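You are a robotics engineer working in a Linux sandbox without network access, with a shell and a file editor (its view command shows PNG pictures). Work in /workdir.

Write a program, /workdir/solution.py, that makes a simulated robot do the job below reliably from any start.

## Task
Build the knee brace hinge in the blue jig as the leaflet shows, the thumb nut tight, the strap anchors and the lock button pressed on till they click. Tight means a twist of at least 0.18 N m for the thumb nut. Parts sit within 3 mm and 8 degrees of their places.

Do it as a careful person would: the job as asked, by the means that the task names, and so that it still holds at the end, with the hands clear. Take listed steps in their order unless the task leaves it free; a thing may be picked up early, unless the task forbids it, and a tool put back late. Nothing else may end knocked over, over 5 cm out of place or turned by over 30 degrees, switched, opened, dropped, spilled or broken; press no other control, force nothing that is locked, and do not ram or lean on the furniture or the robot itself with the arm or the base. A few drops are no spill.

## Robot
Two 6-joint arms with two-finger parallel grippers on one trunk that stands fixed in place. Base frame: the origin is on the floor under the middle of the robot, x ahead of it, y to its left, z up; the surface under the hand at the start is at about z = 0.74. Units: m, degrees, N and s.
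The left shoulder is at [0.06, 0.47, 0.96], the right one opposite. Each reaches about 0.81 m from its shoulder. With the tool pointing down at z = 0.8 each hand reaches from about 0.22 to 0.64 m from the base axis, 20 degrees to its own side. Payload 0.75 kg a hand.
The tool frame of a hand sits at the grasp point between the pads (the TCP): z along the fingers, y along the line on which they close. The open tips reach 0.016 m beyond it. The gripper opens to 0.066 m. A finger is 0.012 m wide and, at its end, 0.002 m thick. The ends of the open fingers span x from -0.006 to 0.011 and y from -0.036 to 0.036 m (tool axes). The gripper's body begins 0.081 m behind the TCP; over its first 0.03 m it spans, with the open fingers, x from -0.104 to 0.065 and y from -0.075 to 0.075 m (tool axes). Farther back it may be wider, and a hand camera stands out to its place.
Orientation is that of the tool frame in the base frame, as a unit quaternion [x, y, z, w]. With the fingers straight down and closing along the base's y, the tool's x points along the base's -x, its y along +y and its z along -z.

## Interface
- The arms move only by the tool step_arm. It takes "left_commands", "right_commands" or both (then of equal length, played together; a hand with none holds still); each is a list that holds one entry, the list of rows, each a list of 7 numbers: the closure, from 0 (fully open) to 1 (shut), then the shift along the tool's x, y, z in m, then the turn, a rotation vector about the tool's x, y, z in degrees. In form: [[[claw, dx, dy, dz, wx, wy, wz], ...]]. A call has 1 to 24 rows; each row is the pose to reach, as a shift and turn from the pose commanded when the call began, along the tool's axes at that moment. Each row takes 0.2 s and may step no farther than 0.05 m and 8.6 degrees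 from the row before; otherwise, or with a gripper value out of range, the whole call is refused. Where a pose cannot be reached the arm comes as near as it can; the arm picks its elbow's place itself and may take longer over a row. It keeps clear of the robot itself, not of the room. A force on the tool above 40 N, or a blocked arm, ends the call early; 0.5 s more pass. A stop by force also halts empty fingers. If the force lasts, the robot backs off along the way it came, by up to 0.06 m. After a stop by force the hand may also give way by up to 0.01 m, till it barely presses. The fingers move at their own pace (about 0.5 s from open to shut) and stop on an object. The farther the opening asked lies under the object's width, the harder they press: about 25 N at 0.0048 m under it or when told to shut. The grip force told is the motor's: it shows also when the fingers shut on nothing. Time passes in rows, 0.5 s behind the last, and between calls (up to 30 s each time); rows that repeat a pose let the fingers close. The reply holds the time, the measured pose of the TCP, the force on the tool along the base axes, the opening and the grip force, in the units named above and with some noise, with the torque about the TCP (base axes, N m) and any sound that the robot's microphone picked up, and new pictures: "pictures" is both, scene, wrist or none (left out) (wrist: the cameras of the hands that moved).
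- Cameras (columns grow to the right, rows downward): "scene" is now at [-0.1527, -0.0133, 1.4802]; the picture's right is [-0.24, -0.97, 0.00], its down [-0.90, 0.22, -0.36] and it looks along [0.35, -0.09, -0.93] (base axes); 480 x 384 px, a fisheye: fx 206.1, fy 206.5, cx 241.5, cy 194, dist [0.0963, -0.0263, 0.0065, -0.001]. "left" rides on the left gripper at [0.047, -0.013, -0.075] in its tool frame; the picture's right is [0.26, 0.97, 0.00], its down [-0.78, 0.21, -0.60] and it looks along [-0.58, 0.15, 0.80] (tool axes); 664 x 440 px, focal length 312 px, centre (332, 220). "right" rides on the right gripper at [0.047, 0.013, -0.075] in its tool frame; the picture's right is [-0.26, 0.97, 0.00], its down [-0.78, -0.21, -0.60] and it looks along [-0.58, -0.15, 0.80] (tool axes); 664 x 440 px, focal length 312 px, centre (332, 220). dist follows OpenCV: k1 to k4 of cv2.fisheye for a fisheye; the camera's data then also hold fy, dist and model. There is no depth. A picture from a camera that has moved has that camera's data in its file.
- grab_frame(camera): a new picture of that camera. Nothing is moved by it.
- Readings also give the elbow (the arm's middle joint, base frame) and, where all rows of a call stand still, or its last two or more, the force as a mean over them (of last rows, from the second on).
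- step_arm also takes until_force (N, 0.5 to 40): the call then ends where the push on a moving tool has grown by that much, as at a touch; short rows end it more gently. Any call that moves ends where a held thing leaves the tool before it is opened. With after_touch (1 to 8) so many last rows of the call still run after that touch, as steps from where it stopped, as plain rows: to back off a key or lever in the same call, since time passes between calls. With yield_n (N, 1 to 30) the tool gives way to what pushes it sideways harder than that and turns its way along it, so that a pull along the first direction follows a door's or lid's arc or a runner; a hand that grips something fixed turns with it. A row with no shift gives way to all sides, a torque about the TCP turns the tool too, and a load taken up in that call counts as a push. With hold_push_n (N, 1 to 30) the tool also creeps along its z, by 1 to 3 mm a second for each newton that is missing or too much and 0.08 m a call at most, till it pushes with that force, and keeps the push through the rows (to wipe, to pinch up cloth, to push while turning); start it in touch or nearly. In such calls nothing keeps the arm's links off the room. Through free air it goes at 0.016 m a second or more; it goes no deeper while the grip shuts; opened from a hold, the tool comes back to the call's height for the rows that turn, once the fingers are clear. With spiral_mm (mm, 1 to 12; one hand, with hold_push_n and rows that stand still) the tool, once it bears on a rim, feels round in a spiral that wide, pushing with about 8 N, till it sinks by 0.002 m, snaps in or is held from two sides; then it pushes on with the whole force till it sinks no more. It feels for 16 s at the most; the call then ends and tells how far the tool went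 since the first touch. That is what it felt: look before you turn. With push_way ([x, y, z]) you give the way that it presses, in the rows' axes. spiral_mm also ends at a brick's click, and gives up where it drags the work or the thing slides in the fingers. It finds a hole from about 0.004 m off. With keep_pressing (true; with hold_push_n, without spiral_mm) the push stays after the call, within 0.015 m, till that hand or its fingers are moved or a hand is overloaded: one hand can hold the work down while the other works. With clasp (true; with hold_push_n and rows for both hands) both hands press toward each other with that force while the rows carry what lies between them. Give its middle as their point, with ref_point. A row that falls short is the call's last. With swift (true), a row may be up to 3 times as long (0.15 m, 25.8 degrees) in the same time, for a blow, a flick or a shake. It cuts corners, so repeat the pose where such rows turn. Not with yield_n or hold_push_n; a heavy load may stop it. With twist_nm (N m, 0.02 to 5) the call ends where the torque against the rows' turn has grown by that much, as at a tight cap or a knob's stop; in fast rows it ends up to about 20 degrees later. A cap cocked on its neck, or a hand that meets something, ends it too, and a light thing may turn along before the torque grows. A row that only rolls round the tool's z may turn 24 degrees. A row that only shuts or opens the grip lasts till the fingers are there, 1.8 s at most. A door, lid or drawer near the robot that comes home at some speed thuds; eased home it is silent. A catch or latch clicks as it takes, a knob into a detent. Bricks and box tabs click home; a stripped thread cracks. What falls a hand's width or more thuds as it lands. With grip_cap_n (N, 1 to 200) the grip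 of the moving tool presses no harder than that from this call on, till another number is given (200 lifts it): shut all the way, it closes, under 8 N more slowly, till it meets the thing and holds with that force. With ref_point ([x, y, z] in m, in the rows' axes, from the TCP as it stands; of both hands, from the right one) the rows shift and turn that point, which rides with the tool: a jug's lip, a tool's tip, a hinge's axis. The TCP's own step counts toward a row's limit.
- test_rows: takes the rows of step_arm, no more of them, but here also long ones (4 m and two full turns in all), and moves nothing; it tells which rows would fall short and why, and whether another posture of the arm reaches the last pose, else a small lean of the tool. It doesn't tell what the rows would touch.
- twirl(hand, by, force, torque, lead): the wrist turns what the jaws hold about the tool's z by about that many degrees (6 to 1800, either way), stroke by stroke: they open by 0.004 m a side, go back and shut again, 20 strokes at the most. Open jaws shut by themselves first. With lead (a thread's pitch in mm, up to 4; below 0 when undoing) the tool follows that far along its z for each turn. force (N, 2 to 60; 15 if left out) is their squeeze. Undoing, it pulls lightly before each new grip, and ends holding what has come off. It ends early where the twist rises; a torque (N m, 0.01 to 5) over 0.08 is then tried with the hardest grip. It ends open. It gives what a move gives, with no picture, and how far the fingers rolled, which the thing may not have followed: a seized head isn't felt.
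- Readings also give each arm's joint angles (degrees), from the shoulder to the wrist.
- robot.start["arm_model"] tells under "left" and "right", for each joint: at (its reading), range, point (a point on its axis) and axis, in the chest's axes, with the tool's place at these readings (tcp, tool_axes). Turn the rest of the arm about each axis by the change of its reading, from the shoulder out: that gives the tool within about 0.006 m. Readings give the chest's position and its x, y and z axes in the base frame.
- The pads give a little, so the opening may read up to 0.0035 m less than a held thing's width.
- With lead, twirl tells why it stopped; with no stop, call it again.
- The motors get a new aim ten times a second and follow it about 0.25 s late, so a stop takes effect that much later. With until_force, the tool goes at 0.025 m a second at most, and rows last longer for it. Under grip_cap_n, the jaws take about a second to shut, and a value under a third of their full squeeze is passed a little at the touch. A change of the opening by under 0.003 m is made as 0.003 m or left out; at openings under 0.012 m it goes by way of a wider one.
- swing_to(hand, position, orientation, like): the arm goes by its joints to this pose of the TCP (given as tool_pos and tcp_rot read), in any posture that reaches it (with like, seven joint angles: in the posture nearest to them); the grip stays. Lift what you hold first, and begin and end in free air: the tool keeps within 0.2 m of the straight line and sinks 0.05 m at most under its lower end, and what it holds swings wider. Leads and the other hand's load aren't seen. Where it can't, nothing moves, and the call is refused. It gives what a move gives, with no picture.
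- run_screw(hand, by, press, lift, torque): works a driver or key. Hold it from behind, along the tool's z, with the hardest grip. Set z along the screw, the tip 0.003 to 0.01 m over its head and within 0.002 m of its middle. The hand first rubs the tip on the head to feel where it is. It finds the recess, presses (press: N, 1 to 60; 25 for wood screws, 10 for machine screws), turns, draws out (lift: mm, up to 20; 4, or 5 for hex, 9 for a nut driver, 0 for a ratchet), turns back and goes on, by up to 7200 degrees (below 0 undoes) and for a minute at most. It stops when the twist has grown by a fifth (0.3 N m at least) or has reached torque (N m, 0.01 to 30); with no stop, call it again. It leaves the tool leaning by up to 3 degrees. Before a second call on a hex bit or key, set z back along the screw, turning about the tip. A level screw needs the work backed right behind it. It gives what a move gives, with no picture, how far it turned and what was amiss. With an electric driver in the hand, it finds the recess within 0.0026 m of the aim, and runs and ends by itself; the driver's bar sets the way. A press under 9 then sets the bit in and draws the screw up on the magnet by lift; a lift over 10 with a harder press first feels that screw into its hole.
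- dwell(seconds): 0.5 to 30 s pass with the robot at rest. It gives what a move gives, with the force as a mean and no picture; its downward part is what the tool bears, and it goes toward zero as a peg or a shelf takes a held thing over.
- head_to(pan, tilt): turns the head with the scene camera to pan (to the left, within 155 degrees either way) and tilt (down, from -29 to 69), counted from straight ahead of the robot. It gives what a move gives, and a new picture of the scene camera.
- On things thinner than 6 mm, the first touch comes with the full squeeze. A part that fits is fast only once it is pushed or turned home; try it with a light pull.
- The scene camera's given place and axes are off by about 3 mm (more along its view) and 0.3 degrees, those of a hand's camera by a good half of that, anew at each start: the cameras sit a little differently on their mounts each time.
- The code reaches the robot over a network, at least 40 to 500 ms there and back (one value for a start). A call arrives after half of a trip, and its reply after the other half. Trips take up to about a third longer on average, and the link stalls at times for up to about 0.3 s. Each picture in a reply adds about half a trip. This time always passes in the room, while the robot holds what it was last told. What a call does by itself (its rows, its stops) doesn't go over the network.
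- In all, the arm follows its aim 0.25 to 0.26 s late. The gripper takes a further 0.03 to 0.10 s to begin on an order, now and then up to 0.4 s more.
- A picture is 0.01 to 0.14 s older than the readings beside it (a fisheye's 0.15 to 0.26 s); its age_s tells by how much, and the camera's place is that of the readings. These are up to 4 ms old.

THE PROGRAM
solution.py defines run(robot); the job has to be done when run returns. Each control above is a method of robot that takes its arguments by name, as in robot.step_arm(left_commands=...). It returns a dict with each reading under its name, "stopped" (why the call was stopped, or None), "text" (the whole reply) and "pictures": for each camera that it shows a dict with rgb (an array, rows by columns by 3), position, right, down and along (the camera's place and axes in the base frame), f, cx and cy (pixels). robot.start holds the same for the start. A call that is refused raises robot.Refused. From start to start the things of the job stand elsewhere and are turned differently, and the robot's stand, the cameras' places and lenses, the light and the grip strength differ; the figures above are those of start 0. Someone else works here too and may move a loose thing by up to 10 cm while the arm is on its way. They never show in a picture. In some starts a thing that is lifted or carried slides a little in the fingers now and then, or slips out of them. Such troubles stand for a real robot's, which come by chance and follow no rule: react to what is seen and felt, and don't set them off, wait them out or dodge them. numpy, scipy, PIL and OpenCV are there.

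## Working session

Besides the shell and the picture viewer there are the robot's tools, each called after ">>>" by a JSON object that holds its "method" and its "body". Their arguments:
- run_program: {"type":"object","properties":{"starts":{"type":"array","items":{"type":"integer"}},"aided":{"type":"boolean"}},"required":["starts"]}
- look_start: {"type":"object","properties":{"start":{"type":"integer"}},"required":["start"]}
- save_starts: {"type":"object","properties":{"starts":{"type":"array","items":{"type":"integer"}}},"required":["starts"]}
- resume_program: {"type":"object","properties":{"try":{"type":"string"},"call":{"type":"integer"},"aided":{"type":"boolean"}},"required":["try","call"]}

Start 0 reads:
t: 0.0
left_tool_pos: [0.3233, 0.1439, 1.0624]
left_tcp_rot: [0.003, 1.0, 0.009, -0.007]
left_force: [-0.2, -0.9, 0.1]
left_ft_torque: [-0.02, 0.05, -0.02]
left_opening: 0.0661
left_gripper_force: 0.0
left_joint angles: [51.1, 12.7, 0.0, 73.0, 0.0, 95.5, 50.8]
left_elbow: [0.138, 0.3729, 1.2401]
right_tool_pos: [0.3263, -0.1341, 0.9928]
right_tcp_rot: [-0.003, 1.0, -0.009, -0.007]
right_force: [-0.1, -0.4, 0.5]
right_ft_torque: [0.01, 0.02, 0.0]
right_opening: 0.0661
right_gripper_force: 0.1
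right_joint angles: [51.6, 15.2, 0.0, 82.7, 0.0, 83.4, 51.2]
right_elbow: [0.1449, -0.3631, 1.234]
chest position: [0.0, 0.0001, 0.9601]
chest axes: [[1.0, -0.0004, 0.0], [0.0004, 1.0, 0.0], [0.0, 0.0, 1.0]]
head pan, tilt: [-13.9, 68.8]
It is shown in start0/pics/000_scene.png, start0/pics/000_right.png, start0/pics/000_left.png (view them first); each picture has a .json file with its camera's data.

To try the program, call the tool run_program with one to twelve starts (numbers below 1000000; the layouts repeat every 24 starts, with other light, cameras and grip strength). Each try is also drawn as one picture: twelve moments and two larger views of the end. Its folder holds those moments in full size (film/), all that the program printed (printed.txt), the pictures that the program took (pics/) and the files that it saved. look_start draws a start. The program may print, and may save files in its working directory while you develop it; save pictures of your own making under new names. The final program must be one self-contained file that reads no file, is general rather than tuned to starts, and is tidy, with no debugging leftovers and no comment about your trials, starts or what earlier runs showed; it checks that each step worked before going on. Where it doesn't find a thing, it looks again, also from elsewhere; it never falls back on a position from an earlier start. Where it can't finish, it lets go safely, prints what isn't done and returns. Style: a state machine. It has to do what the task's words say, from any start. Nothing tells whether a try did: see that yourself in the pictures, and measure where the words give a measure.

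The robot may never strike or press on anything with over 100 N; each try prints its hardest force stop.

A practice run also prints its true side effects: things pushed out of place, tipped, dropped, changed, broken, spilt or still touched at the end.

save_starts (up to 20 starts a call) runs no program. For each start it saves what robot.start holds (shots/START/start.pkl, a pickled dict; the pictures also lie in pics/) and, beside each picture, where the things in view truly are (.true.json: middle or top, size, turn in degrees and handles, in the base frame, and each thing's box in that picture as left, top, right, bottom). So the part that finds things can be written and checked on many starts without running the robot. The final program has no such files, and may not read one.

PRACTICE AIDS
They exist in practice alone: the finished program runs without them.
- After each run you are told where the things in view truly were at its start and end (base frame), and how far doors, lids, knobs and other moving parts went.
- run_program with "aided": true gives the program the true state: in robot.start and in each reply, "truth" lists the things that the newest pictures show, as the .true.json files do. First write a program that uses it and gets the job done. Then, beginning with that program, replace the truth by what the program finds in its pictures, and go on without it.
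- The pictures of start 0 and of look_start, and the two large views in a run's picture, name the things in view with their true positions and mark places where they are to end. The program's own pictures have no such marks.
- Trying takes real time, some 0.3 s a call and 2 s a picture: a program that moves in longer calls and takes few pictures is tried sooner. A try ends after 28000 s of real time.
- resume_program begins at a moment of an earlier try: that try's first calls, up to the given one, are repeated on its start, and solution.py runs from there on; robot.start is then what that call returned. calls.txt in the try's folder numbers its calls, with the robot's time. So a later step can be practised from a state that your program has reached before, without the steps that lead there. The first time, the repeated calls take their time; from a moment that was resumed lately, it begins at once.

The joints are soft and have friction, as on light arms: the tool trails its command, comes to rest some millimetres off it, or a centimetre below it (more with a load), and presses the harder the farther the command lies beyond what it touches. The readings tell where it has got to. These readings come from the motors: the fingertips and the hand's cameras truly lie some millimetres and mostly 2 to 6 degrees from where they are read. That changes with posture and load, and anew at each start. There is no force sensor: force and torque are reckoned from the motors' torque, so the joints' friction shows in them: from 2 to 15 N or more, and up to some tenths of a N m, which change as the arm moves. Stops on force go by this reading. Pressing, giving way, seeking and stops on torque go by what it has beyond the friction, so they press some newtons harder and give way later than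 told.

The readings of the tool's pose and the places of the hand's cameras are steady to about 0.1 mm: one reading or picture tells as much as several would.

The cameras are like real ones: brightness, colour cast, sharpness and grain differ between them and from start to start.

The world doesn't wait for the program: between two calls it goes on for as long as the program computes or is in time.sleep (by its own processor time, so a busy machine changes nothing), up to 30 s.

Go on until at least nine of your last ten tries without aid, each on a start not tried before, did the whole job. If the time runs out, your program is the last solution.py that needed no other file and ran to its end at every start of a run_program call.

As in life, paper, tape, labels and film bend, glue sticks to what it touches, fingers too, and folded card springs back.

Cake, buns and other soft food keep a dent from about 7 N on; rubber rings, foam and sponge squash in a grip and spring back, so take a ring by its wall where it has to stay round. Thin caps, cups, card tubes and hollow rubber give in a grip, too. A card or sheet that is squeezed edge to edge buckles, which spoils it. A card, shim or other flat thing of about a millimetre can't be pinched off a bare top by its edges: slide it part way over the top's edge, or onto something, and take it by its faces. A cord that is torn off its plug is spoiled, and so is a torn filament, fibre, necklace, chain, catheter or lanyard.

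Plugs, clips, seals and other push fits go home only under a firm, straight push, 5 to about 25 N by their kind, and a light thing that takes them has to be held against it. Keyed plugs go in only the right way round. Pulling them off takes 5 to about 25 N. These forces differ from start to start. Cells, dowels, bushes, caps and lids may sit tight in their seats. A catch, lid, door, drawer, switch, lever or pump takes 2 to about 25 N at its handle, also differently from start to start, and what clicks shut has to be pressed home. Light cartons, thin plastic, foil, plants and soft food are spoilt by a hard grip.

```bash
cd /workdir; ls -laR . | head -60; cat start0/pics/*.json; nproc; free -g; python3 -V
```

```text
.:
total 16
drwxr-xr-x  4 agent agent 4096 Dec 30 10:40 .
drwxr-xr-x 22 root  root  4096 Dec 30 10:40 ..
drwxr-xr-x  2 agent agent 4096 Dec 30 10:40 pics
drwxr-xr-x  3 agent agent 4096 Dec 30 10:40 start0

./pics:
total 8
drwxr-xr-x 2 agent agent 4096 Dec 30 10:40 .
drwxr-xr-x 4 agent agent 4096 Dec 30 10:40 ..

./start0:
total 12
drwxr-xr-x 3 agent agent 4096 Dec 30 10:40 .
drwxr-xr-x 4 agent agent 4096 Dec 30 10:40 ..
drwxr-xr-x 2 agent agent 4096 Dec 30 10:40 pics

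./start0/pics:
total 1152
drwxr-xr-x 2 agent agent   4096 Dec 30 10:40 .
drwxr-xr-x 3 agent agent   4096 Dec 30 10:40 ..
-rw-r--r-- 1 agent agent    197 Jan  1  1970 000_left.json
-rw-r--r-- 1 agent agent 456015 Jan  1  1970 000_left.png
-rw-r--r-- 1 agent agent    200 Jan  1  1970 000_right.json
-rw-r--r-- 1 agent agent 410269 Jan  1  1970 000_right.png
-rw-r--r-- 1 agent agent    276 Jan  1  1970 000_scene.json
-rw-r--r-- 1 agent agent 286095 Jan  1  1970 000_scene.png
{"position": [0.2761, 0.1305, 1.1374], "right": [-0.2528, 0.9673, 0.0201], "down": [0.7839, 0.1926, 0.5903], "along": [0.5672, 0.165, -0.8069], "f": 312.5, "cx": 332.0, "cy": 220.0, "age_s": 0.023}{"position": [0.2808, -0.121, 1.0699], "right": [0.2496, 0.9682, -0.0191], "down": [0.7847, -0.1906, 0.5899], "along": [0.5674, -0.1622, -0.8073], "f": 312.5, "cx": 332.0, "cy": 220.0, "age_s": 0.015}{"position": [-0.1527, -0.0133, 1.4802], "right": [-0.2406, -0.9706, 0.0], "down": [-0.9047, 0.2243, -0.3624], "along": [0.3517, -0.0872, -0.932], "f": 206.1, "cx": 241.5, "cy": 194.0, "fy": 206.5, "dist": [0.0963, -0.0263, 0.0065, -0.001], "model": "fisheye", "age_s": 0.162}2
               total        used        free      shared  buff/cache   available
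Mem:               3           0           3           0           0           3
Swap:              0           0           0
Python 3.13.15
```

View /workdir/start0/pics/000_scene.png

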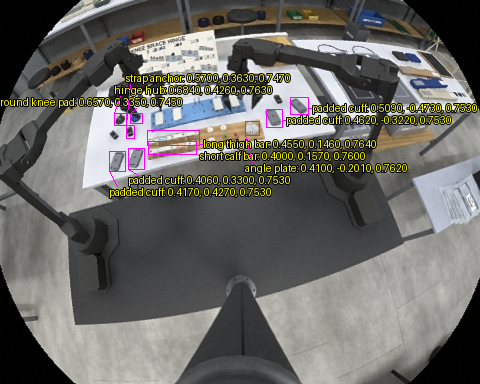

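View /workdir/start0/pics/000_right.png

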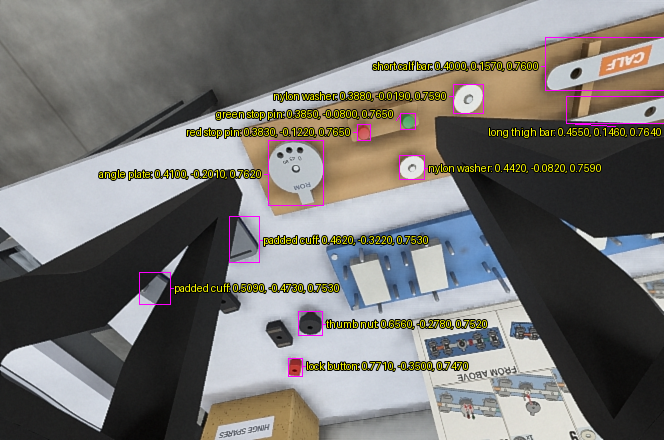

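View /workdir/start0/pics/000_left.png

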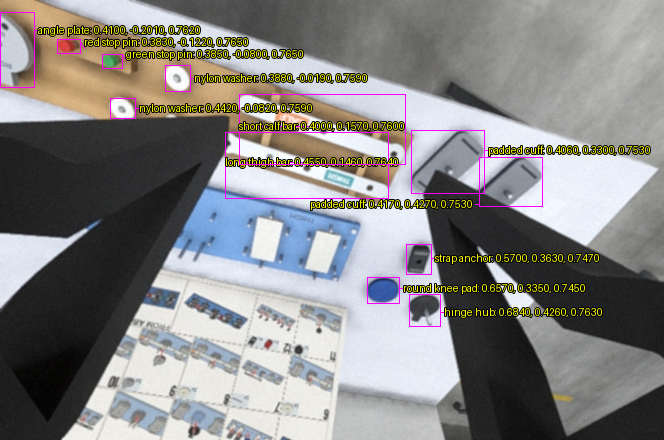

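>>> {"method": "save_starts", "body": {"starts": [0,1,2,3,4,5,6,7,8,9,10,11,12,13,14,15,16,17,18,19]}}

```text
shots/0: start.pkl, pics/000_scene.true.json, pics/000_right.true.json, pics/000_left.true.json
shots/1: start.pkl, pics/000_scene.true.json, pics/000_right.true.json, pics/000_left.true.json
shots/2: start.pkl, pics/000_scene.true.json, pics/000_right.true.json, pics/000_left.true.json
shots/3: start.pkl, pics/000_scene.true.json, pics/000_right.true.json, pics/000_left.true.json
shots/4: start.pkl, pics/000_scene.true.json, pics/000_right.true.json, pics/000_left.true.json
shots/5: start.pkl, pics/000_scene.true.json, pics/000_right.true.json, pics/000_left.true.json
shots/6: start.pkl, pics/000_scene.true.json, pics/000_right.true.json, pics/000_left.true.json
shots/7: start.pkl, pics/000_scene.true.json, pics/000_right.true.json, pics/000_left.true.json
shots/8: start.pkl, pics/000_scene.true.json, pics/000_right.true.json, pics/000_left.true.json
shots/9: start.pkl, pics/000_scene.true.json, pics/000_right.true.json, pics/000_left.true.json
shots/10: start.pkl, pics/000_scene.true.json, pics/000_right.true.json, pics/000_left.true.json
shots/11: start.pkl, pics/000_scene.true.json, pics/000_right.true.json, pics/000_left.true.json
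shots/12: start.pkl, pics/000_scene.true.json, pics/000_right.true.json, pics/000_left.true.json
shots/13: start.pkl, pics/000_scene.true.json, pics/000_right.true.json, pics/000_left.true.json
shots/14: start.pkl, pics/000_scene.true.json, pics/000_right.true.json, pics/000_left.true.json
shots/15: start.pkl, pics/000_scene.true.json, pics/000_right.true.json, pics/000_left.true.json
shots/16: start.pkl, pics/000_scene.true.json, pics/000_right.true.json, pics/000_left.true.json
shots/17: start.pkl, pics/000_scene.true.json, pics/000_right.true.json, pics/000_left.true.json
shots/18: start.pkl, pics/000_scene.true.json, pics/000_right.true.json, pics/000_left.true.json
shots/19: start.pkl, pics/000_scene.true.json, pics/000_right.true.json, pics/000_left.true.json
```

>>> {"method": "look_start", "body": {"start": 1}}

```text
t: 0.0
left_tool_pos: [0.313, 0.1653, 1.0921]
left_tcp_rot: [0.002, 1.0, 0.008, -0.007]
left_force: [-0.2, -0.6, -0.2]
left_ft_torque: [0.0, -0.01, -0.02]
left_opening: 0.066
left_gripper_force: 0.1
left_joint angles: [50.3, 8.6, 0.0, 72.9, 0.1, 99.7, 50.0]
left_elbow: [0.126, 0.3898, 1.248]
right_tool_pos: [0.3417, -0.0832, 1.0281]
right_tcp_rot: [-0.003, 1.0, -0.009, -0.008]
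right_force: [-0.9, 0.6, 0.0]
right_ft_torque: [-0.02, 0.02, -0.03]
right_opening: 0.066
right_gripper_force: 0.0
right_joint angles: [53.9, 25.8, 0.0, 59.7, 0.1, 95.9, 53.5]
right_elbow: [0.169, -0.321, 1.204]
chest position: [-0.0001, -0.0, 0.9598]
chest axes: [[1.0, 0.0, 0.0], [0.0, 1.0, 0.0], [0.0, 0.0, 1.0]]
head pan, tilt: [5.8, 58.8]
pictures: runs/002_start1/pics/000_scene.png, runs/002_start1/pics/000_right.png, runs/002_start1/pics/000_left.png
```

```bash
cd /workdir; ls -R shots/0; cat shots/0/pics/000_scene.true.json; echo; cat shots/0/pics/000_left.true.json; echo; cat shots/0/pics/000_right.true.json; python3 -c "
import pickle
d=pickle.load(open('shots/0/start.pkl','rb'))
for k,v in d.items():
    if k=='pictures':
        for c,p in v.items(): print(c,{a:(b.shape if a=='rgb' else b) for a,b in p.items()})
    else: print(k,repr(v))
"; pip list 2>/dev/null
```

```text
shots/0:
pics
start.pkl

shots/0/pics:
000_left.json
000_left.png
000_left.true.json
000_right.json
000_right.png
000_right.true.json
000_scene.json
000_scene.png
000_scene.true.json
{"time_s": 0.0, "things": [{"name": "round knee pad", "centre": [0.657, 0.335, 0.745], "size": [0.058, 0.058, 0.01], "yaw": -87.0, "tilt": 0, "foot_top_z": [0.74, 0.75], "box": [130, 113, 142, 123]}, {"name": "hinge hub", "centre": [0.684, 0.426, 0.763], "size": [0.058, 0.073, 0.046], "yaw": -90.0, "tilt": 0, "foot_top_z": [0.74, 0.786], "box": [114, 113, 126, 125]}, {"name": "long thigh bar", "centre": [0.455, 0.146, 0.764], "size": [0.236, 0.028, 0.013], "yaw": -93.0, "tilt": 0, "foot_top_z": [0.758, 0.771], "box": [147, 130, 199, 145]}, {"name": "nylon washer", "centre": [0.388, -0.019, 0.759], "size": [0.026, 0.026, 0.003], "yaw": -93.0, "tilt": 0, "foot_top_z": [0.758, 0.761]}, {"name": "short calf bar",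 "centre": [0.4, 0.157, 0.76], "size": [0.214, 0.028, 0.004], "yaw": -93.0, "tilt": 0, "foot_top_z": [0.758, 0.762], "box": [148, 141, 196, 154]}, {"name": "nylon washer", "centre": [0.442, -0.082, 0.759], "size": [0.026, 0.026, 0.003], "yaw": -93.0, "tilt": 0, "foot_top_z": [0.758, 0.761]}, {"name": "angle plate", "centre": [0.41, -0.201, 0.762], "size": [0.058, 0.073, 0.008], "yaw": -93.0, "tilt": 0, "foot_top_z": [0.758, 0.766], "box": [245, 121, 259, 135]}, {"name": "green stop pin", "centre": [0.385, -0.08, 0.765], "size": [0.012, 0.012, 0.035], "yaw": -93.0, "tilt": 0, "foot_top_z": [0.748, 0.783]}, {"name": "red stop pin", "centre": [0.383, -0.122, 0.765], "size": [0.012, 0.012, 0.035], "yaw": -93.0, "tilt": 0, "foot_top_z": [0.748, 0.783]}, {"name": "padded cuff", "centre": [0.406, 0.33, 0.753], "size": [0.05, 0.095, 0.026], "yaw": -112.0, "tilt": 0, "foot_top_z": [0.74, 0.766], "box": [128, 148, 144, 169]}, {"name": "padded cuff", "centre": [0.417, 0.427, 0.753], "size": [0.05, 0.095, 0.026], "yaw": -110.0, "tilt": 0, "foot_top_z": [0.74, 0.766], "box": [109, 151, 125, 171]}, {"name": "padded cuff", "centre": [0.462, -0.322, 0.753], "size": [0.05, 0.095, 0.026], "yaw": -86.0, "tilt": 0, "foot_top_z": [0.74, 0.766], "box": [266, 109, 282, 127]}, {"name": "padded cuff", "centre": [0.509, -0.473, 0.753], "size": [0.05, 0.095, 0.026], "yaw": -72.0, "tilt": 0, "foot_top_z": [0.74, 0.766], "box": [290, 97, 308, 114]}, {"name": "thumb nut", "centre": [0.656, -0.278, 0.752], "size": [0.036, 0.036, 0.024], "yaw": -113.0, "tilt": 0, "foot_top_z": [0.74, 0.764]}, {"name": "lock button", "centre": [0.771, -0.35, 0.747], "size": [0.022, 0.034, 0.015], "yaw": -117.0, "tilt": 0, "foot_top_z": [0.74, 0.755]}, {"name": "strap anchor", "centre": [0.57, 0.363, 0.747], "size": [0.028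, 0.052, 0.015], "yaw": -79.0, "tilt": 0, "foot_top_z": [0.74, 0.755], "box": [126, 125, 134, 138]}]}
{"time_s": 0.0, "things": [{"name": "round knee pad", "centre": [0.657, 0.335, 0.745], "size": [0.058, 0.058, 0.01], "yaw": -87.0, "tilt": 0, "foot_top_z": [0.74, 0.75], "box": [367, 277, 399, 303]}, {"name": "hinge hub", "centre": [0.684, 0.426, 0.763], "size": [0.058, 0.073, 0.046], "yaw": -90.0, "tilt": 0, "foot_top_z": [0.74, 0.786], "box": [409, 294, 440, 326]}, {"name": "long thigh bar", "centre": [0.455, 0.146, 0.764], "size": [0.236, 0.028, 0.013], "yaw": -93.0, "tilt": 0, "foot_top_z": [0.758, 0.771], "box": [225, 132, 388, 198]}, {"name": "nylon washer", "centre": [0.388, -0.019, 0.759], "size": [0.026, 0.026, 0.003], "yaw": -93.0, "tilt": 0, "foot_top_z": [0.758, 0.761], "box": [165, 65, 190, 91]}, {"name": "short calf bar", "centre": [0.4, 0.157, 0.76], "size": [0.214, 0.028, 0.004], "yaw": -93.0, "tilt": 0, "foot_top_z": [0.758, 0.762], "box": [239, 94, 405, 164]}, {"name": "nylon washer", "centre": [0.442, -0.082, 0.759], "size": [0.026, 0.026, 0.003], "yaw": -93.0, "tilt": 0, "foot_top_z": [0.758, 0.761], "box": [110, 98, 135, 118]}, {"name": "angle plate", "centre": [0.41, -0.201, 0.762], "size": [0.058, 0.073, 0.008], "yaw": -93.0, "tilt": 0, "foot_top_z": [0.758, 0.766], "box": [0, 12, 34, 87]}, {"name": "green stop pin", "centre": [0.385, -0.08, 0.765], "size": [0.012, 0.012, 0.035], "yaw": -93.0, "tilt": 0, "foot_top_z": [0.748, 0.783], "box": [102, 54, 122, 68]}, {"name": "red stop pin", "centre": [0.383, -0.122, 0.765], "size": [0.012, 0.012, 0.035], "yaw": -93.0, "tilt": 0, "foot_top_z": [0.748, 0.783], "box": [57, 39, 80, 53]}, {"name": "padded cuff", "centre": [0.406, 0.33, 0.753], "size": [0.05, 0.095, 0.026], "yaw": -112.0, "tilt": 0, "foot_top_z":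 [0.74, 0.766], "box": [411, 130, 484, 193]}, {"name": "padded cuff", "centre": [0.417, 0.427, 0.753], "size": [0.05, 0.095, 0.026], "yaw": -110.0, "tilt": 0, "foot_top_z": [0.74, 0.766], "box": [479, 157, 542, 206]}, {"name": "padded cuff", "centre": [0.462, -0.322, 0.753], "size": [0.05, 0.095, 0.026], "yaw": -86.0, "tilt": 0, "foot_top_z": [0.74, 0.766]}, {"name": "padded cuff", "centre": [0.509, -0.473, 0.753], "size": [0.05, 0.095, 0.026], "yaw": -72.0, "tilt": 0, "foot_top_z": [0.74, 0.766]}, {"name": "thumb nut", "centre": [0.656, -0.278, 0.752], "size": [0.036, 0.036, 0.024], "yaw": -113.0, "tilt": 0, "foot_top_z": [0.74, 0.764]}, {"name": "lock button", "centre": [0.771, -0.35, 0.747], "size": [0.022, 0.034, 0.015], "yaw": -117.0, "tilt": 0, "foot_top_z": [0.74, 0.755]}, {"name": "strap anchor", "centre": [0.57, 0.363, 0.747], "size": [0.028, 0.052, 0.015], "yaw": -79.0, "tilt": 0, "foot_top_z": [0.74, 0.755], "box": [406, 244, 431, 274]}]}
{"time_s": 0.0, "things": [{"name": "round knee pad", "centre": [0.657, 0.335, 0.745], "size": [0.058, 0.058, 0.01], "yaw": -87.0, "tilt": 0, "foot_top_z": [0.74, 0.75]}, {"name": "hinge hub", "centre": [0.684, 0.426, 0.763], "size": [0.058, 0.073, 0.046], "yaw": -90.0, "tilt": 0, "foot_top_z": [0.74, 0.786]}, {"name": "long thigh bar", "centre": [0.455, 0.146, 0.764], "size": [0.236, 0.028, 0.013], "yaw": -93.0, "tilt": 0, "foot_top_z": [0.758, 0.771], "box": [566, 96, 664, 123]}, {"name": "nylon washer", "centre": [0.388, -0.019, 0.759], "size": [0.026, 0.026, 0.003], "yaw": -93.0, "tilt": 0, "foot_top_z": [0.758, 0.761], "box": [453, 84, 483, 113]}, {"name": "short calf bar", "centre": [0.4, 0.157, 0.76], "size": [0.214, 0.028, 0.004], "yaw": -93.0, "tilt": 0, "foot_top_z": [0.758, 0.762], "box": [545, 37, 664, 90]}, {"name":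 "nylon washer", "centre": [0.442, -0.082, 0.759], "size": [0.026, 0.026, 0.003], "yaw": -93.0, "tilt": 0, "foot_top_z": [0.758, 0.761], "box": [399, 155, 424, 179]}, {"name": "angle plate", "centre": [0.41, -0.201, 0.762], "size": [0.058, 0.073, 0.008], "yaw": -93.0, "tilt": 0, "foot_top_z": [0.758, 0.766], "box": [268, 140, 323, 205]}, {"name": "green stop pin", "centre": [0.385, -0.08, 0.765], "size": [0.012, 0.012, 0.035], "yaw": -93.0, "tilt": 0, "foot_top_z": [0.748, 0.783], "box": [400, 113, 415, 129]}, {"name": "red stop pin", "centre": [0.383, -0.122, 0.765], "size": [0.012, 0.012, 0.035], "yaw": -93.0, "tilt": 0, "foot_top_z": [0.748, 0.783], "box": [357, 124, 370, 140]}, {"name": "padded cuff", "centre": [0.406, 0.33, 0.753], "size": [0.05, 0.095, 0.026], "yaw": -112.0, "tilt": 0, "foot_top_z": [0.74, 0.766]}, {"name": "padded cuff", "centre": [0.417, 0.427, 0.753], "size": [0.05, 0.095, 0.026], "yaw": -110.0, "tilt": 0, "foot_top_z": [0.74, 0.766]}, {"name": "padded cuff", "centre": [0.462, -0.322, 0.753], "size": [0.05, 0.095, 0.026], "yaw": -86.0, "tilt": 0, "foot_top_z": [0.74, 0.766], "box": [229, 216, 259, 262]}, {"name": "padded cuff", "centre": [0.509, -0.473, 0.753], "size": [0.05, 0.095, 0.026], "yaw": -72.0, "tilt": 0, "foot_top_z": [0.74, 0.766], "box": [139, 272, 170, 304]}, {"name": "thumb nut", "centre": [0.656, -0.278, 0.752], "size": [0.036, 0.036, 0.024], "yaw": -113.0, "tilt": 0, "foot_top_z": [0.74, 0.764], "box": [298, 311, 322, 335]}, {"name": "lock button", "centre": [0.771, -0.35, 0.747], "size": [0.022, 0.034, 0.015], "yaw": -117.0, "tilt": 0, "foot_top_z": [0.74, 0.755], "box": [288, 358, 302, 376]}, {"name": "strap anchor", "centre": [0.57, 0.363, 0.747], "size": [0.028, 0.052, 0.015], "yaw": -79.0, "tilt": 0, "foot_top_z": [0.74, 0.755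]}]}stopped None
text 't: 0.0\nleft_tool_pos: [0.3233, 0.1439, 1.0624]\nleft_tcp_rot: [0.003, 1.0, 0.009, -0.007]\nleft_force: [-0.2, -0.9, 0.1]\nleft_ft_torque: [-0.02, 0.05, -0.02]\nleft_opening: 0.0661\nleft_gripper_force: 0.0\nleft_joint angles: [51.1, 12.7, 0.0, 73.0, 0.0, 95.5, 50.8]\nleft_elbow: [0.138, 0.3729, 1.2401]\nright_tool_pos: [0.3263, -0.1341, 0.9928]\nright_tcp_rot: [-0.003, 1.0, -0.009, -0.007]\nright_force: [-0.1, -0.4, 0.5]\nright_ft_torque: [0.01, 0.02, 0.0]\nright_opening: 0.0661\nright_gripper_force: 0.1\nright_joint angles: [51.6, 15.2, 0.0, 82.7, 0.0, 83.4, 51.2]\nright_elbow: [0.1449, -0.3631, 1.234]\nchest position: [0.0, 0.0001, 0.9601]\nchest axes: [[1.0, -0.0004, 0.0], [0.0004, 1.0, 0.0], [0.0, 0.0, 1.0]]\nhead pan, tilt: [-13.9, 68.8]'
t 0.0
left_tool_pos [0.3233, 0.1439, 1.0624]
left_tcp_rot [0.003, 1.0, 0.009, -0.007]
left_force [-0.2, -0.9, 0.1]
left_ft_torque [-0.02, 0.05, -0.02]
left_opening 0.0661
left_gripper_force 0.0
left_joint angles [51.1, 12.7, 0.0, 73.0, 0.0, 95.5, 50.8]
left_elbow [0.138, 0.3729, 1.2401]
right_tool_pos [0.3263, -0.1341, 0.9928]
right_tcp_rot [-0.003, 1.0, -0.009, -0.007]
right_force [-0.1, -0.4, 0.5]
right_ft_torque [0.01, 0.02, 0.0]
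right_opening 0.0661
right_gripper_force 0.1
right_joint angles [51.6, 15.2, 0.0, 82.7, 0.0, 83.4, 51.2]
right_elbow [0.1449, -0.3631, 1.234]
chest position [0.0, 0.0001, 0.9601]
chest axes [[1.0, -0.0004, 0.0], [0.0004, 1.0, 0.0], [0.0, 0.0, 1.0]]
head pan, tilt [-13.9, 68.8]
scene {'position': array([-0.1527, -0.0133,  1.4802]), 'right': array([-0.2406, -0.9706,  0.    ]), 'down': array([-0.9047,  0.2243, -0.3624]), 'along': array([ 0.3517, -0.0872, -0.932 ]), 'f': 206.1, 'cx': 241.5, 'cy': 194.0, 'fy': 206.5, 'dist': array([ 0.0963, -0.0263,  0.0065, -0.001 ]), 'model': 'fisheye', 'age_s': 0.162, 'rgb': (384, 480, 3)}
right {'position': array([ 0.2808, -0.121 ,  1.0699]), 'right': array([ 0.2496,  0.9682, -0.0191]), 'down': array([ 0.7847, -0.1906,  0.5899]), 'along': array([ 0.5674, -0.1622, -0.8073]), 'f': 312.5, 'cx': 332.0, 'cy': 220.0, 'age_s': 0.015, 'rgb': (440, 664, 3)}
left {'position': array([0.2761, 0.1305, 1.1374]), 'right': array([-0.2528,  0.9673,  0.0201]), 'down': array([0.7839, 0.1926, 0.5903]), 'along': array([ 0.5672,  0.165 , -0.8069]), 'f': 312.5, 'cx': 332.0, 'cy': 220.0, 'age_s': 0.023, 'rgb': (440, 664, 3)}
arm_model {'left': {'at': [51.09, 12.69, 0.0, 73.02, 0.02, 95.54, 50.81], 'range': [[-175.0, 175.0], [-104.0, 70.0], [0.0, 0.0], [2.0, 178.0], [-175.0, 175.0], [-105.0, 126.0], [-175.0, 175.0]], 'point': [[0.06, 0.47, -0.0481], [0.06, 0.47, 0.0], [0.06, 0.47, 0.0], [0.1379, 0.3735, 0.2796], [0.2632, 0.2183, 0.2946], [0.3258, 0.1408, 0.3021], [0.3243, 0.1425, 0.1974]], 'axis': [[0.0, 0.0, -1.0], [0.7781, 0.6282, 0.0], [0.0, 0.0, 0.0], [0.7781, 0.6282, 0.0], [-0.6264, 0.7759, -0.0749], [0.7781, 0.6281, -0.0004], [0.014, -0.0167, 0.9998]], 'slides': [False, False, False, False, False, False, False], 'tcp': [0.3231, 0.1441, 0.1024], 'tool_axes':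 [[-0.9999, 0.004, 0.0133], [0.0042, 0.9999, 0.0166], [-0.0132, 0.0167, -0.9998]]}, 'right': {'at': [51.58, 15.22, 0.0, 82.71, 0.05, 83.36, 51.21], 'range': [[-175.0, 175.0], [-104.0, 70.0], [0.0, 0.0], [2.0, 178.0], [-175.0, 175.0], [-105.0, 126.0], [-175.0, 175.0]], 'point': [[0.06, -0.47, -0.048], [0.06, -0.47, 0.0], [0.06, -0.47, 0.0], [0.1447, -0.3633, 0.2738], [0.2678, -0.2081, 0.2463], [0.3293, -0.1305, 0.2325], [0.3278, -0.1323, 0.1277]], 'axis': [[0.0, 0.0, 1.0], [-0.7834, 0.6215, 0.0], [0.0, 0.0, 0.0], [-0.7834, 0.6215, 0.0], [0.6155, 0.7759, -0.1379], [-0.7834, 0.6216, 0.0008], [-0.0146, -0.0172, -0.9997]], 'slides': [False, False, False, False, False, False, False], 'tcp': [0.3265, -0.1339, 0.0328], 'tool_axes': [[-0.9999, -0.0053, 0.0139], [-0.0056, 0.9998, -0.0171], [-0.0138, -0.0172, -0.9998]]}}
```

View /workdir/runs/002_start1/pics/000_scene.png

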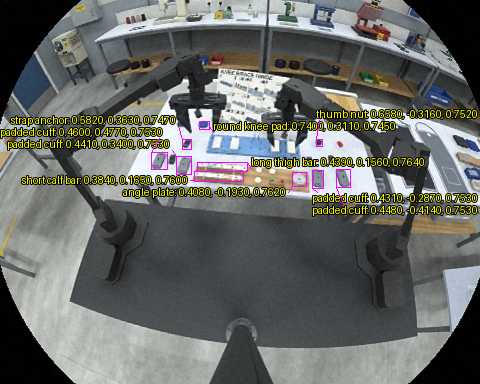

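```bash
cd /workdir; python3 -c "
import numpy, scipy, cv2, PIL; print(numpy.__version__, scipy.__version__, cv2.__version__, PIL.__version__)
import importlib
for m in ['matplotlib','sklearn','torch','skimage','numba','mujoco']:
    try: importlib.import_module(m); print(m,'ok')
    except Exception as e: print(m,'no')
"; which gcc g++ cc; python3 - <<'E'
import json,glob
for s in range(20):
    seen={}
    for c in ['scene','left','right']:
        for t in json.load(open(f'/workdir/shots/{s}/pics/000_{c}.true.json'))['things']:
            seen[(t['name'],tuple(t['centre']))]=t
    print(s, len(seen))
    print('   ', '; '.join(f"{k[0].split()[-1] if 'pin' not in k[0] and 'bar' not in k[0] else k[0].split()[0]} {k[1][0]:.3f},{k[1][1]:.3f} {t['yaw']:.0f}" for k,t in sorted(seen.items())))
E
```

```text
2.3.5 1.16.1 4.12.0 12.3.0
matplotlib no
sklearn no
torch no
skimage no
numba no
mujoco ok
0 16
    plate 0.410,-0.201 -93; green 0.385,-0.080 -93; hub 0.684,0.426 -90; button 0.771,-0.350 -117; long 0.455,0.146 -93; washer 0.388,-0.019 -93; washer 0.442,-0.082 -93; cuff 0.406,0.330 -112; cuff 0.417,0.427 -110; cuff 0.462,-0.322 -86; cuff 0.509,-0.473 -72; red 0.383,-0.122 -93; pad 0.657,0.335 -87; short 0.400,0.157 -93; anchor 0.570,0.363 -79; nut 0.656,-0.278 -113
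1 16
    plate 0.408,-0.193 -91; green 0.378,-0.073 -91; hub 0.752,0.439 -98; long 0.439,0.156 -91; washer 0.379,-0.012 -91; washer 0.435,-0.073 -91; washer 0.436,-0.013 -91; cuff 0.431,-0.287 -93; cuff 0.441,0.340 -92; cuff 0.448,-0.414 -83; cuff 0.460,0.477 -93; red 0.377,-0.115 -91; pad 0.740,0.311 -93; short 0.384,0.165 -91; anchor 0.582,0.363 -102; nut 0.658,-0.316 -128
2 16
    plate 0.437,-0.208 -91; green 0.408,-0.088 -91; hub 0.765,0.428 -77; button 0.769,-0.410 -92; long 0.469,0.140 -91; washer 0.409,-0.027 -91; washer 0.465,-0.088 -91; washer 0.466,-0.029 -91; cuff 0.429,-0.433 -66; cuff 0.431,0.448 -59; cuff 0.434,0.323 -103; cuff 0.459,-0.313 -93; red 0.407,-0.130 -91; pad 0.661,0.317 -116; short 0.414,0.150 -91; nut 0.694,-0.278 -73
3 16
    plate 0.415,-0.212 -94; green 0.393,-0.091 -94; hub 0.699,0.429 -84; button 0.665,-0.355 -51; long 0.467,0.134 -94; washer 0.398,-0.031 -94; washer 0.450,-0.095 -94; washer 0.454,-0.035 -94; cuff 0.400,0.458 -93; cuff 0.441,0.339 -90; cuff 0.452,-0.327 -83; cuff 0.458,-0.455 -69; red 0.390,-0.133 -94; pad 0.646,0.340 -89; short 0.413,0.146 -94; nut 0.628,-0.289 -53
4 16
    plate 0.420,-0.211 -91; green 0.390,-0.092 -91; hub 0.714,0.427 -125; button 0.596,-0.299 -89; long 0.451,0.137 -91; washer 0.391,-0.031 -91; washer 0.447,-0.092 -91; washer 0.448,-0.032 -91; cuff 0.433,-0.443 -97; cuff 0.444,0.329 -95; cuff 0.446,0.425 -67; cuff 0.456,-0.318 -76; red 0.389,-0.134 -91; pad 0.699,0.324 -109; short 0.396,0.146 -91; nut 0.696,-0.311 -61
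5 16
    plate 0.456,-0.200 -88; green 0.421,-0.082 -88; hub 0.774,0.366 -57; button 0.768,-0.341 -81; long 0.470,0.150 -88; washer 0.419,-0.021 -88; washer 0.476,-0.019 -88; washer 0.478,-0.079 -88; cuff 0.414,0.404 -94; cuff 0.424,0.331 -86; cuff 0.448,-0.303 -76; cuff 0.452,-0.418 -62; red 0.422,-0.124 -88; pad 0.701,0.246 -93; short 0.415,0.156 -88; nut 0.643,-0.269 -101
6 16
    plate 0.418,-0.189 -91; green 0.388,-0.070 -91; hub 0.662,0.447 -89; button 0.603,-0.319 -79; long 0.449,0.159 -91; washer 0.389,-0.009 -91; washer 0.445,-0.070 -91; washer 0.446,-0.010 -91; cuff 0.416,0.456 -75; cuff 0.428,0.336 -92; cuff 0.439,-0.307 -90; cuff 0.444,-0.401 -55; red 0.388,-0.112 -91; pad 0.674,0.344 -86; short 0.394,0.168 -91; nut 0.706,-0.222 -72
7 16
    plate 0.413,-0.209 -89; green 0.379,-0.091 -89; hub 0.785,0.383 -62; button 0.698,-0.433 -58; long 0.431,0.140 -89; washer 0.378,-0.030 -89; washer 0.435,-0.029 -89; washer 0.436,-0.089 -89; cuff 0.398,-0.326 -82; cuff 0.433,0.318 -89; cuff 0.445,-0.442 -90; cuff 0.456,0.393 -84; red 0.380,-0.133 -89; pad 0.653,0.318 -81; short 0.376,0.147 -89; nut 0.764,-0.292 -62
8 16
    plate 0.446,-0.212 -90; green 0.415,-0.092 -90; hub 0.696,0.433 -81; button 0.699,-0.406 -70; long 0.473,0.137 -90; washer 0.415,-0.031 -90; washer 0.472,-0.092 -90; washer 0.472,-0.032 -90; cuff 0.399,0.308 -88; cuff 0.406,-0.309 -96; cuff 0.411,0.415 -73; cuff 0.448,-0.433 -68; red 0.415,-0.134 -90; pad 0.688,0.314 -125; short 0.418,0.146 -90; nut 0.566,-0.257 -89
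9 16
    plate 0.453,-0.213 -89; green 0.420,-0.094 -89; hub 0.738,0.427 -95; button 0.712,-0.402 -96; long 0.474,0.137 -89; washer 0.419,-0.033 -89; washer 0.476,-0.032 -89; washer 0.477,-0.092 -89; cuff 0.430,-0.427 -70; cuff 0.433,0.448 -79; cuff 0.435,0.318 -83; cuff 0.457,-0.317 -75; red 0.421,-0.136 -89; pad 0.715,0.298 -75; short 0.419,0.144 -89; nut 0.743,-0.287 -114
10 16
    plate 0.408,-0.191 -96; green 0.389,-0.069 -96; hub 0.771,0.316 -122; button 0.626,-0.276 -105; long 0.469,0.154 -96; washer 0.395,-0.009 -96; washer 0.446,-0.074 -96; washer 0.452,-0.014 -96; cuff 0.422,0.336 -80; cuff 0.426,-0.423 -91; cuff 0.430,-0.296 -86; cuff 0.437,0.431 -81; red 0.385,-0.111 -96; pad 0.670,0.324 -73; short 0.415,0.167 -96; nut 0.698,-0.312 -103
11 16
    plate 0.419,-0.166 -92; green 0.392,-0.046 -92; hub 0.739,0.467 -98; long 0.456,0.182 -92; washer 0.394,0.015 -92; washer 0.449,-0.047 -92; washer 0.451,0.013 -92; cuff 0.398,0.370 -94; cuff 0.409,-0.279 -92; cuff 0.431,-0.399 -114; cuff 0.452,0.474 -75; red 0.390,-0.088 -92; pad 0.735,0.374 -111; short 0.401,0.192 -92; anchor 0.561,0.412 -80; nut 0.689,-0.209 -66
12 16
    plate 0.427,-0.186 -91; green 0.398,-0.067 -91; hub 0.717,0.416 -81; button 0.577,-0.337 -63; long 0.459,0.162 -91; washer 0.399,-0.006 -91; washer 0.455,-0.067 -91; cuff 0.407,-0.299 -101; cuff 0.444,0.333 -97; cuff 0.446,-0.421 -79; cuff 0.458,0.466 -88; red 0.397,-0.109 -91; pad 0.745,0.321 -94; short 0.404,0.171 -91; anchor 0.577,0.362 -95; nut 0.670,-0.244 -128
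13 16
    plate 0.417,-0.190 -93; green 0.392,-0.069 -93; hub 0.751,0.342 -86; button 0.576,-0.398 -112; long 0.462,0.157 -93; washer 0.396,-0.008 -93; washer 0.449,-0.071 -93; washer 0.453,-0.011 -93; cuff 0.414,0.335 -75; cuff 0.418,-0.292 -85; cuff 0.429,0.439 -90; cuff 0.444,-0.428 -104; red 0.390,-0.111 -93; pad 0.659,0.303 -107; short 0.407,0.168 -93; nut 0.673,-0.281 -79
14 16
    plate 0.412,-0.191 -95; green 0.392,-0.069 -95; hub 0.770,0.399 -76; button 0.706,-0.348 -78; long 0.470,0.154 -95; washer 0.398,-0.009 -95; washer 0.449,-0.074 -95; washer 0.455,-0.014 -95; cuff 0.421,0.444 -87; cuff 0.430,-0.308 -79; cuff 0.439,-0.410 -105; cuff 0.449,0.331 -94; red 0.388,-0.111 -95; pad 0.688,0.297 -89; short 0.416,0.167 -95; nut 0.638,-0.274 -118
15 16
    plate 0.456,-0.191 -86; green 0.417,-0.075 -86; hub 0.783,0.425 -91; button 0.750,-0.400 -116; long 0.458,0.159 -86; washer 0.413,-0.014 -86; washer 0.470,-0.010 -86; washer 0.474,-0.070 -86; cuff 0.418,-0.396 -89; cuff 0.422,0.465 -128; cuff 0.445,0.328 -85; cuff 0.455,-0.302 -79; red 0.420,-0.116 -86; pad 0.738,0.334 -65; short 0.403,0.163 -86; nut 0.690,-0.292 -120
16 16
    plate 0.435,-0.201 -91; green 0.406,-0.081 -91; hub 0.671,0.421 -87; button 0.673,-0.313 -122; long 0.467,0.148 -91; washer 0.407,-0.020 -91; washer 0.463,-0.081 -91; washer 0.464,-0.021 -91; cuff 0.403,-0.305 -84; cuff 0.405,0.312 -92; cuff 0.416,0.454 -93; cuff 0.447,-0.453 -93; red 0.405,-0.123 -91; pad 0.710,0.301 -98; short 0.413,0.157 -91; nut 0.696,-0.204 -120
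17 16
    plate 0.457,-0.184 -90; green 0.425,-0.065 -90; hub 0.720,0.455 -77; button 0.693,-0.376 -118; long 0.481,0.165 -90; washer 0.424,-0.004 -90; washer 0.482,-0.064 -90; cuff 0.403,0.456 -88; cuff 0.408,-0.293 -106; cuff 0.413,0.342 -83; cuff 0.455,-0.406 -91; red 0.425,-0.107 -90; pad 0.732,0.315 -97; short 0.426,0.173 -90; anchor 0.577,0.322 -84; nut 0.693,-0.294 -105
18 16
    plate 0.456,-0.193 -90; green 0.425,-0.074 -90; hub 0.694,0.446 -68; button 0.628,-0.323 -104; long 0.483,0.156 -90; washer 0.425,-0.013 -90; washer 0.482,-0.073 -90; washer 0.482,-0.013 -90; cuff 0.407,0.341 -84; cuff 0.433,0.469 -104; cuff 0.445,-0.316 -83; cuff 0.455,-0.441 -83; red 0.425,-0.116 -90; pad 0.667,0.329 -90; short 0.428,0.164 -90; nut 0.773,-0.303 -104
19 16
    plate 0.458,-0.205 -87; green 0.421,-0.087 -87; hub 0.789,0.343 -105; button 0.639,-0.398 -57; long 0.468,0.145 -87; washer 0.418,-0.026 -87; washer 0.475,-0.024 -87; washer 0.478,-0.084 -87; cuff 0.413,0.310 -91; cuff 0.422,0.400 -64; cuff 0.441,-0.312 -96; cuff 0.458,-0.415 -86; red 0.423,-0.129 -87; pad 0.692,0.334 -64; short 0.412,0.150 -87; nut 0.564,-0.248 -98which: no gcc in (/usr/local/sbin:/usr/local/bin:/usr/sbin:/usr/bin:/sbin:/bin)
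which: no g++ in (/usr/local/sbin:/usr/local/bin:/usr/sbin:/usr/bin:/sbin:/bin)
which: no cc in (/usr/local/sbin:/usr/local/bin:/usr/sbin:/usr/bin:/sbin:/bin)
```

```bash
mkdir -p /workdir/dev && cd /workdir && cat > dev/base0.py <<'E'
import numpy as np, pickle, os
from scipy.spatial.transform import Rotation as Rot

DOWN = np.diag([-1.0, 1.0, -1.0])
def rz(d): return Rot.from_euler('z', d, degrees=True).as_matrix()
def ry(d): return Rot.from_euler('y', d, degrees=True).as_matrix()
def rx(d): return Rot.from_euler('x', d, degrees=True).as_matrix()

class Dev:
    def __init__(s, robot):
        s.r = robot; s.last = robot.start; s.claw = {'left': 0.0, 'right': 0.0}; s.log = []
    def pose(s, h):
        return np.array(s.last[h + '_tool_pos']), Rot.from_quat(s.last[h + '_tcp_rot']).as_matrix()
    def keep(s, rep, tag):
        s.last = rep
        s.log.append((tag, rep))
    def move(s, h, p, R, step=0.03, hold=1, pictures=None, tag='', claw=None, **kw):
        if claw is not None: s.claw[h] = claw
        while True:
            p0, R0 = s.pose(h)
            d = R0.T @ (np.array(p) - p0); w = Rot.from_matrix(R0.T @ R).as_rotvec(degrees=True)
            n = int(max(1, np.ceil(np.linalg.norm(d) / step), np.ceil(np.linalg.norm(w) / 8)))
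            m = min(n, 24 - hold)
            rows = [[s.claw[h], *(d * (i + 1) / n), *(w * (i + 1) / n)] for i in range(m)]
            done = m == n
            if done: rows += [rows[-1]] * hold
            rows = [[float(v) for v in r] for r in rows]
            a = {h + '_commands': [rows]}
            if done and pictures: a['pictures'] = pictures
            rep = s.r.step_arm(**a, **kw)
            s.keep(rep, tag)
            if done or rep['stopped']: return rep
    def save(s):
        pickle.dump(s.log, open('log.pkl', 'wb'))
E
cat dev/base0.py > solution.py; cat >> solution.py <<'E'

def run(robot):
    d = Dev(robot)
    print(os.getcwd(), robot.start.keys())
    d.move('right', [0.35, -0.35, 1.0], DOWN)
    h='left'
    for p in [(0.60,0.12,0.86),(0.60,0.0,0.86),(0.60,-0.12,0.86),(0.68,-0.08,0.86),(0.68,0.02,0.86),(0.68,0.12,0.86),(0.74,0.12,0.86),(0.72,0.02,0.86)]:
        r=d.move(h, p, ry(0)@DOWN, pictures='wrist', tag='leaf', hold=2)
        print(p, r['text'])
    d.save()
E
```

```text
(no output)
```

>>> {"method": "run_program", "body": {"starts": [0], "aided": true}}

```text
start 0: the program ran to its end; ended at 11 s after 9 calls; force stops 0; side effects: none; picture: runs/003_start0/film.png
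truly, at the start (base frame, m): round knee pad middle [0.657, 0.335, 0.745], turned -87.0 degrees; hinge hub middle [0.684, 0.426, 0.763], turned -90.0 degrees; long thigh bar middle [0.455, 0.146, 0.764], turned -93.0 degrees; nylon washer middle [0.388, -0.019, 0.759], turned -93.0 degrees; short calf bar middle [0.4, 0.157, 0.76], turned -93.0 degrees; nylon washer middle [0.442, -0.082, 0.759], turned -93.0 degrees; angle plate middle [0.41, -0.201, 0.762], turned -93.0 degrees; green stop pin middle [0.385, -0.08, 0.765], turned -93.0 degrees; red stop pin middle [0.383, -0.122, 0.765], turned -93.0 degrees; padded cuff middle [0.406, 0.33, 0.753], turned -112.0 degrees; padded cuff middle [0.417, 0.427, 0.753], turned -110.0 degrees; padded cuff middle [0.462, -0.322, 0.753], turned -86.0 degrees; padded cuff middle [0.509, -0.473, 0.753], turned -72.0 degrees; thumb nut middle [0.656, -0.278, 0.752], turned -113.0 degrees; lock button middle [0.771, -0.35, 0.747], turned -117.0 degrees; strap anchor middle [0.57, 0.363, 0.747], turned -79.0 degrees
truly, at the end (base frame, m): round knee pad middle [0.657, 0.335, 0.745], turned -87.0 degrees; hinge hub middle [0.684, 0.426, 0.763], turned -90.0 degrees; long thigh bar middle [0.455, 0.146, 0.764], turned -93.0 degrees; short calf bar middle [0.4, 0.157, 0.76], turned -93.0 degrees; nylon washer middle [0.442, -0.082, 0.759], turned -93.0 degrees; angle plate middle [0.41, -0.201, 0.762], turned -93.0 degrees; green stop pin middle [0.385, -0.08, 0.765], turned -93.0 degrees; red stop pin middle [0.383, -0.122, 0.765], turned -93.0 degrees; padded cuff middle [0.406, 0.33, 0.753], turned -112.0 degrees; padded cuff middle [0.417, 0.427, 0.753], turned -110.0 degrees; padded cuff middle [0.462, -0.322, 0.753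], turned -86.0 degrees; padded cuff middle [0.509, -0.473, 0.753], turned -72.0 degrees; thumb nut middle [0.656, -0.278, 0.752], turned -113.0 degrees; lock button middle [0.771, -0.35, 0.747], turned -117.0 degrees; strap anchor middle [0.57, 0.363, 0.747], turned -79.0 degrees; strap anchor middle [0.579, 0.451, 0.747], turned -55.0 degrees
, 1.0371]
left hand out of reach, approached as far as the arm can: row 1 (row 1: the arm is stretched; short by 0.023 m and 0.0 degrees)
right_tool_pos: [0.3502, -0.3484, 0.9991]
right_tcp_rot: [0.003, 1.0, 0.006, -0.004]
right_force: [1.7, 1.4, 0.7]
right_ft_torque: [-0.01, 0.03, -0.01]
right_opening: 0.0661
right_gripper_force: 0.0
right_joint angles: [22.2, -6.9, 0.0, 109.7, 0.8, 77.5, 22.3]
right_elbow: [0.0809, -0.4611, 1.265]
left joints allow a turn about the tool's z of: [210.0, -140.0]
chest position: [0.0, 0.0001, 0.9601]
chest axes: [[1.0, 0.0, 0.0], [0.0, 1.0, 0.0], [0.0, 0.0, 1.0]]
head pan, tilt: [-13.9, 68.8]
(0.74, 0.12, 0.86) t: 10.3
left_tool_pos: [0.535, 0.1254, 0.904]
left_tcp_rot: [0.001, 1.0, 0.002, -0.004]
left_force: [0.5, 0.8, -0.5]
left_ft_torque: [-0.01, -0.04, -0.02]
left_opening: 0.0661
left_gripper_force: 0.1
left_joint angles: [35.9, 64.5, 0.0, 12.4, 0.2, 103.7, 35.8]
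left_elbow: [0.2999, 0.296, 1.0351]
left hand out of reach, approached as far as the arm can: row 1 (row 1: the arm is stretched; short by 0.026 m and 0.0 degrees)
right_tool_pos: [0.3501, -0.3484, 0.9991]
right_tcp_rot: [0.003, 1.0, 0.006, -0.004]
right_force: [1.1, 0.9, 0.0]
right_ft_torque: [-0.06, 0.02, -0.03]
right_opening: 0.0661
right_gripper_force: 0.0
right_joint angles: [22.2, -7.0, 0.0, 109.7, 0.8, 77.5, 22.3]
right_elbow: [0.0809, -0.4611, 1.265]
left joints allow a turn about the tool's z of: [210.0, -140.0]
chest position: [0.0, 0.0001, 0.9601]
chest axes: [[1.0, 0.0, 0.0], [0.0, 1.0, 0.0], [0.0, 0.0, 1.0]]
head pan, tilt: [-13.9, 68.8]
(0.72, 0.02, 0.86) t: 11.2
left_tool_pos: [0.5354, 0.1251, 0.9039]
left_tcp_rot: [0.001, 1.0, 0.0, -0.003]
left_force: [0.1, 0.1, 0.5]
left_ft_torque: [0.01, 0.03, 0.0]
left_opening: 0.0661
left_gripper_force: 0.0
left_joint angles: [35.9, 64.6, 0.0, 12.2, 0.2, 103.5, 35.8]
left_elbow: [0.2999, 0.296, 1.0351]
left hand out of reach, approached as far as the arm can: row 1 (row 1: the arm is stretched; short by 0.026 m and 0.0 degrees)
right_tool_pos: [0.35, -0.3485, 0.9991]
right_tcp_rot: [0.003, 1.0, 0.006, -0.004]
right_force: [0.9, 0.6, 0.7]
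right_ft_torque: [0.0, 0.01, 0.0]
right_opening: 0.0661
right_gripper_force: 0.1
right_joint angles: [22.2, -7.0, 0.0, 109.7, 0.8, 77.5, 22.3]
right_elbow: [0.0809, -0.4611, 1.265]
left joints allow a turn about the tool's z of: [210.0, -140.0]
chest position: [0.0, 0.0001, 0.9601]
chest axes: [[1.0, 0.0, 0.0], [0.0, 1.0, 0.0], [0.0, 0.0, 1.0]]
head pan, tilt: [-13.9, 68.8]
```

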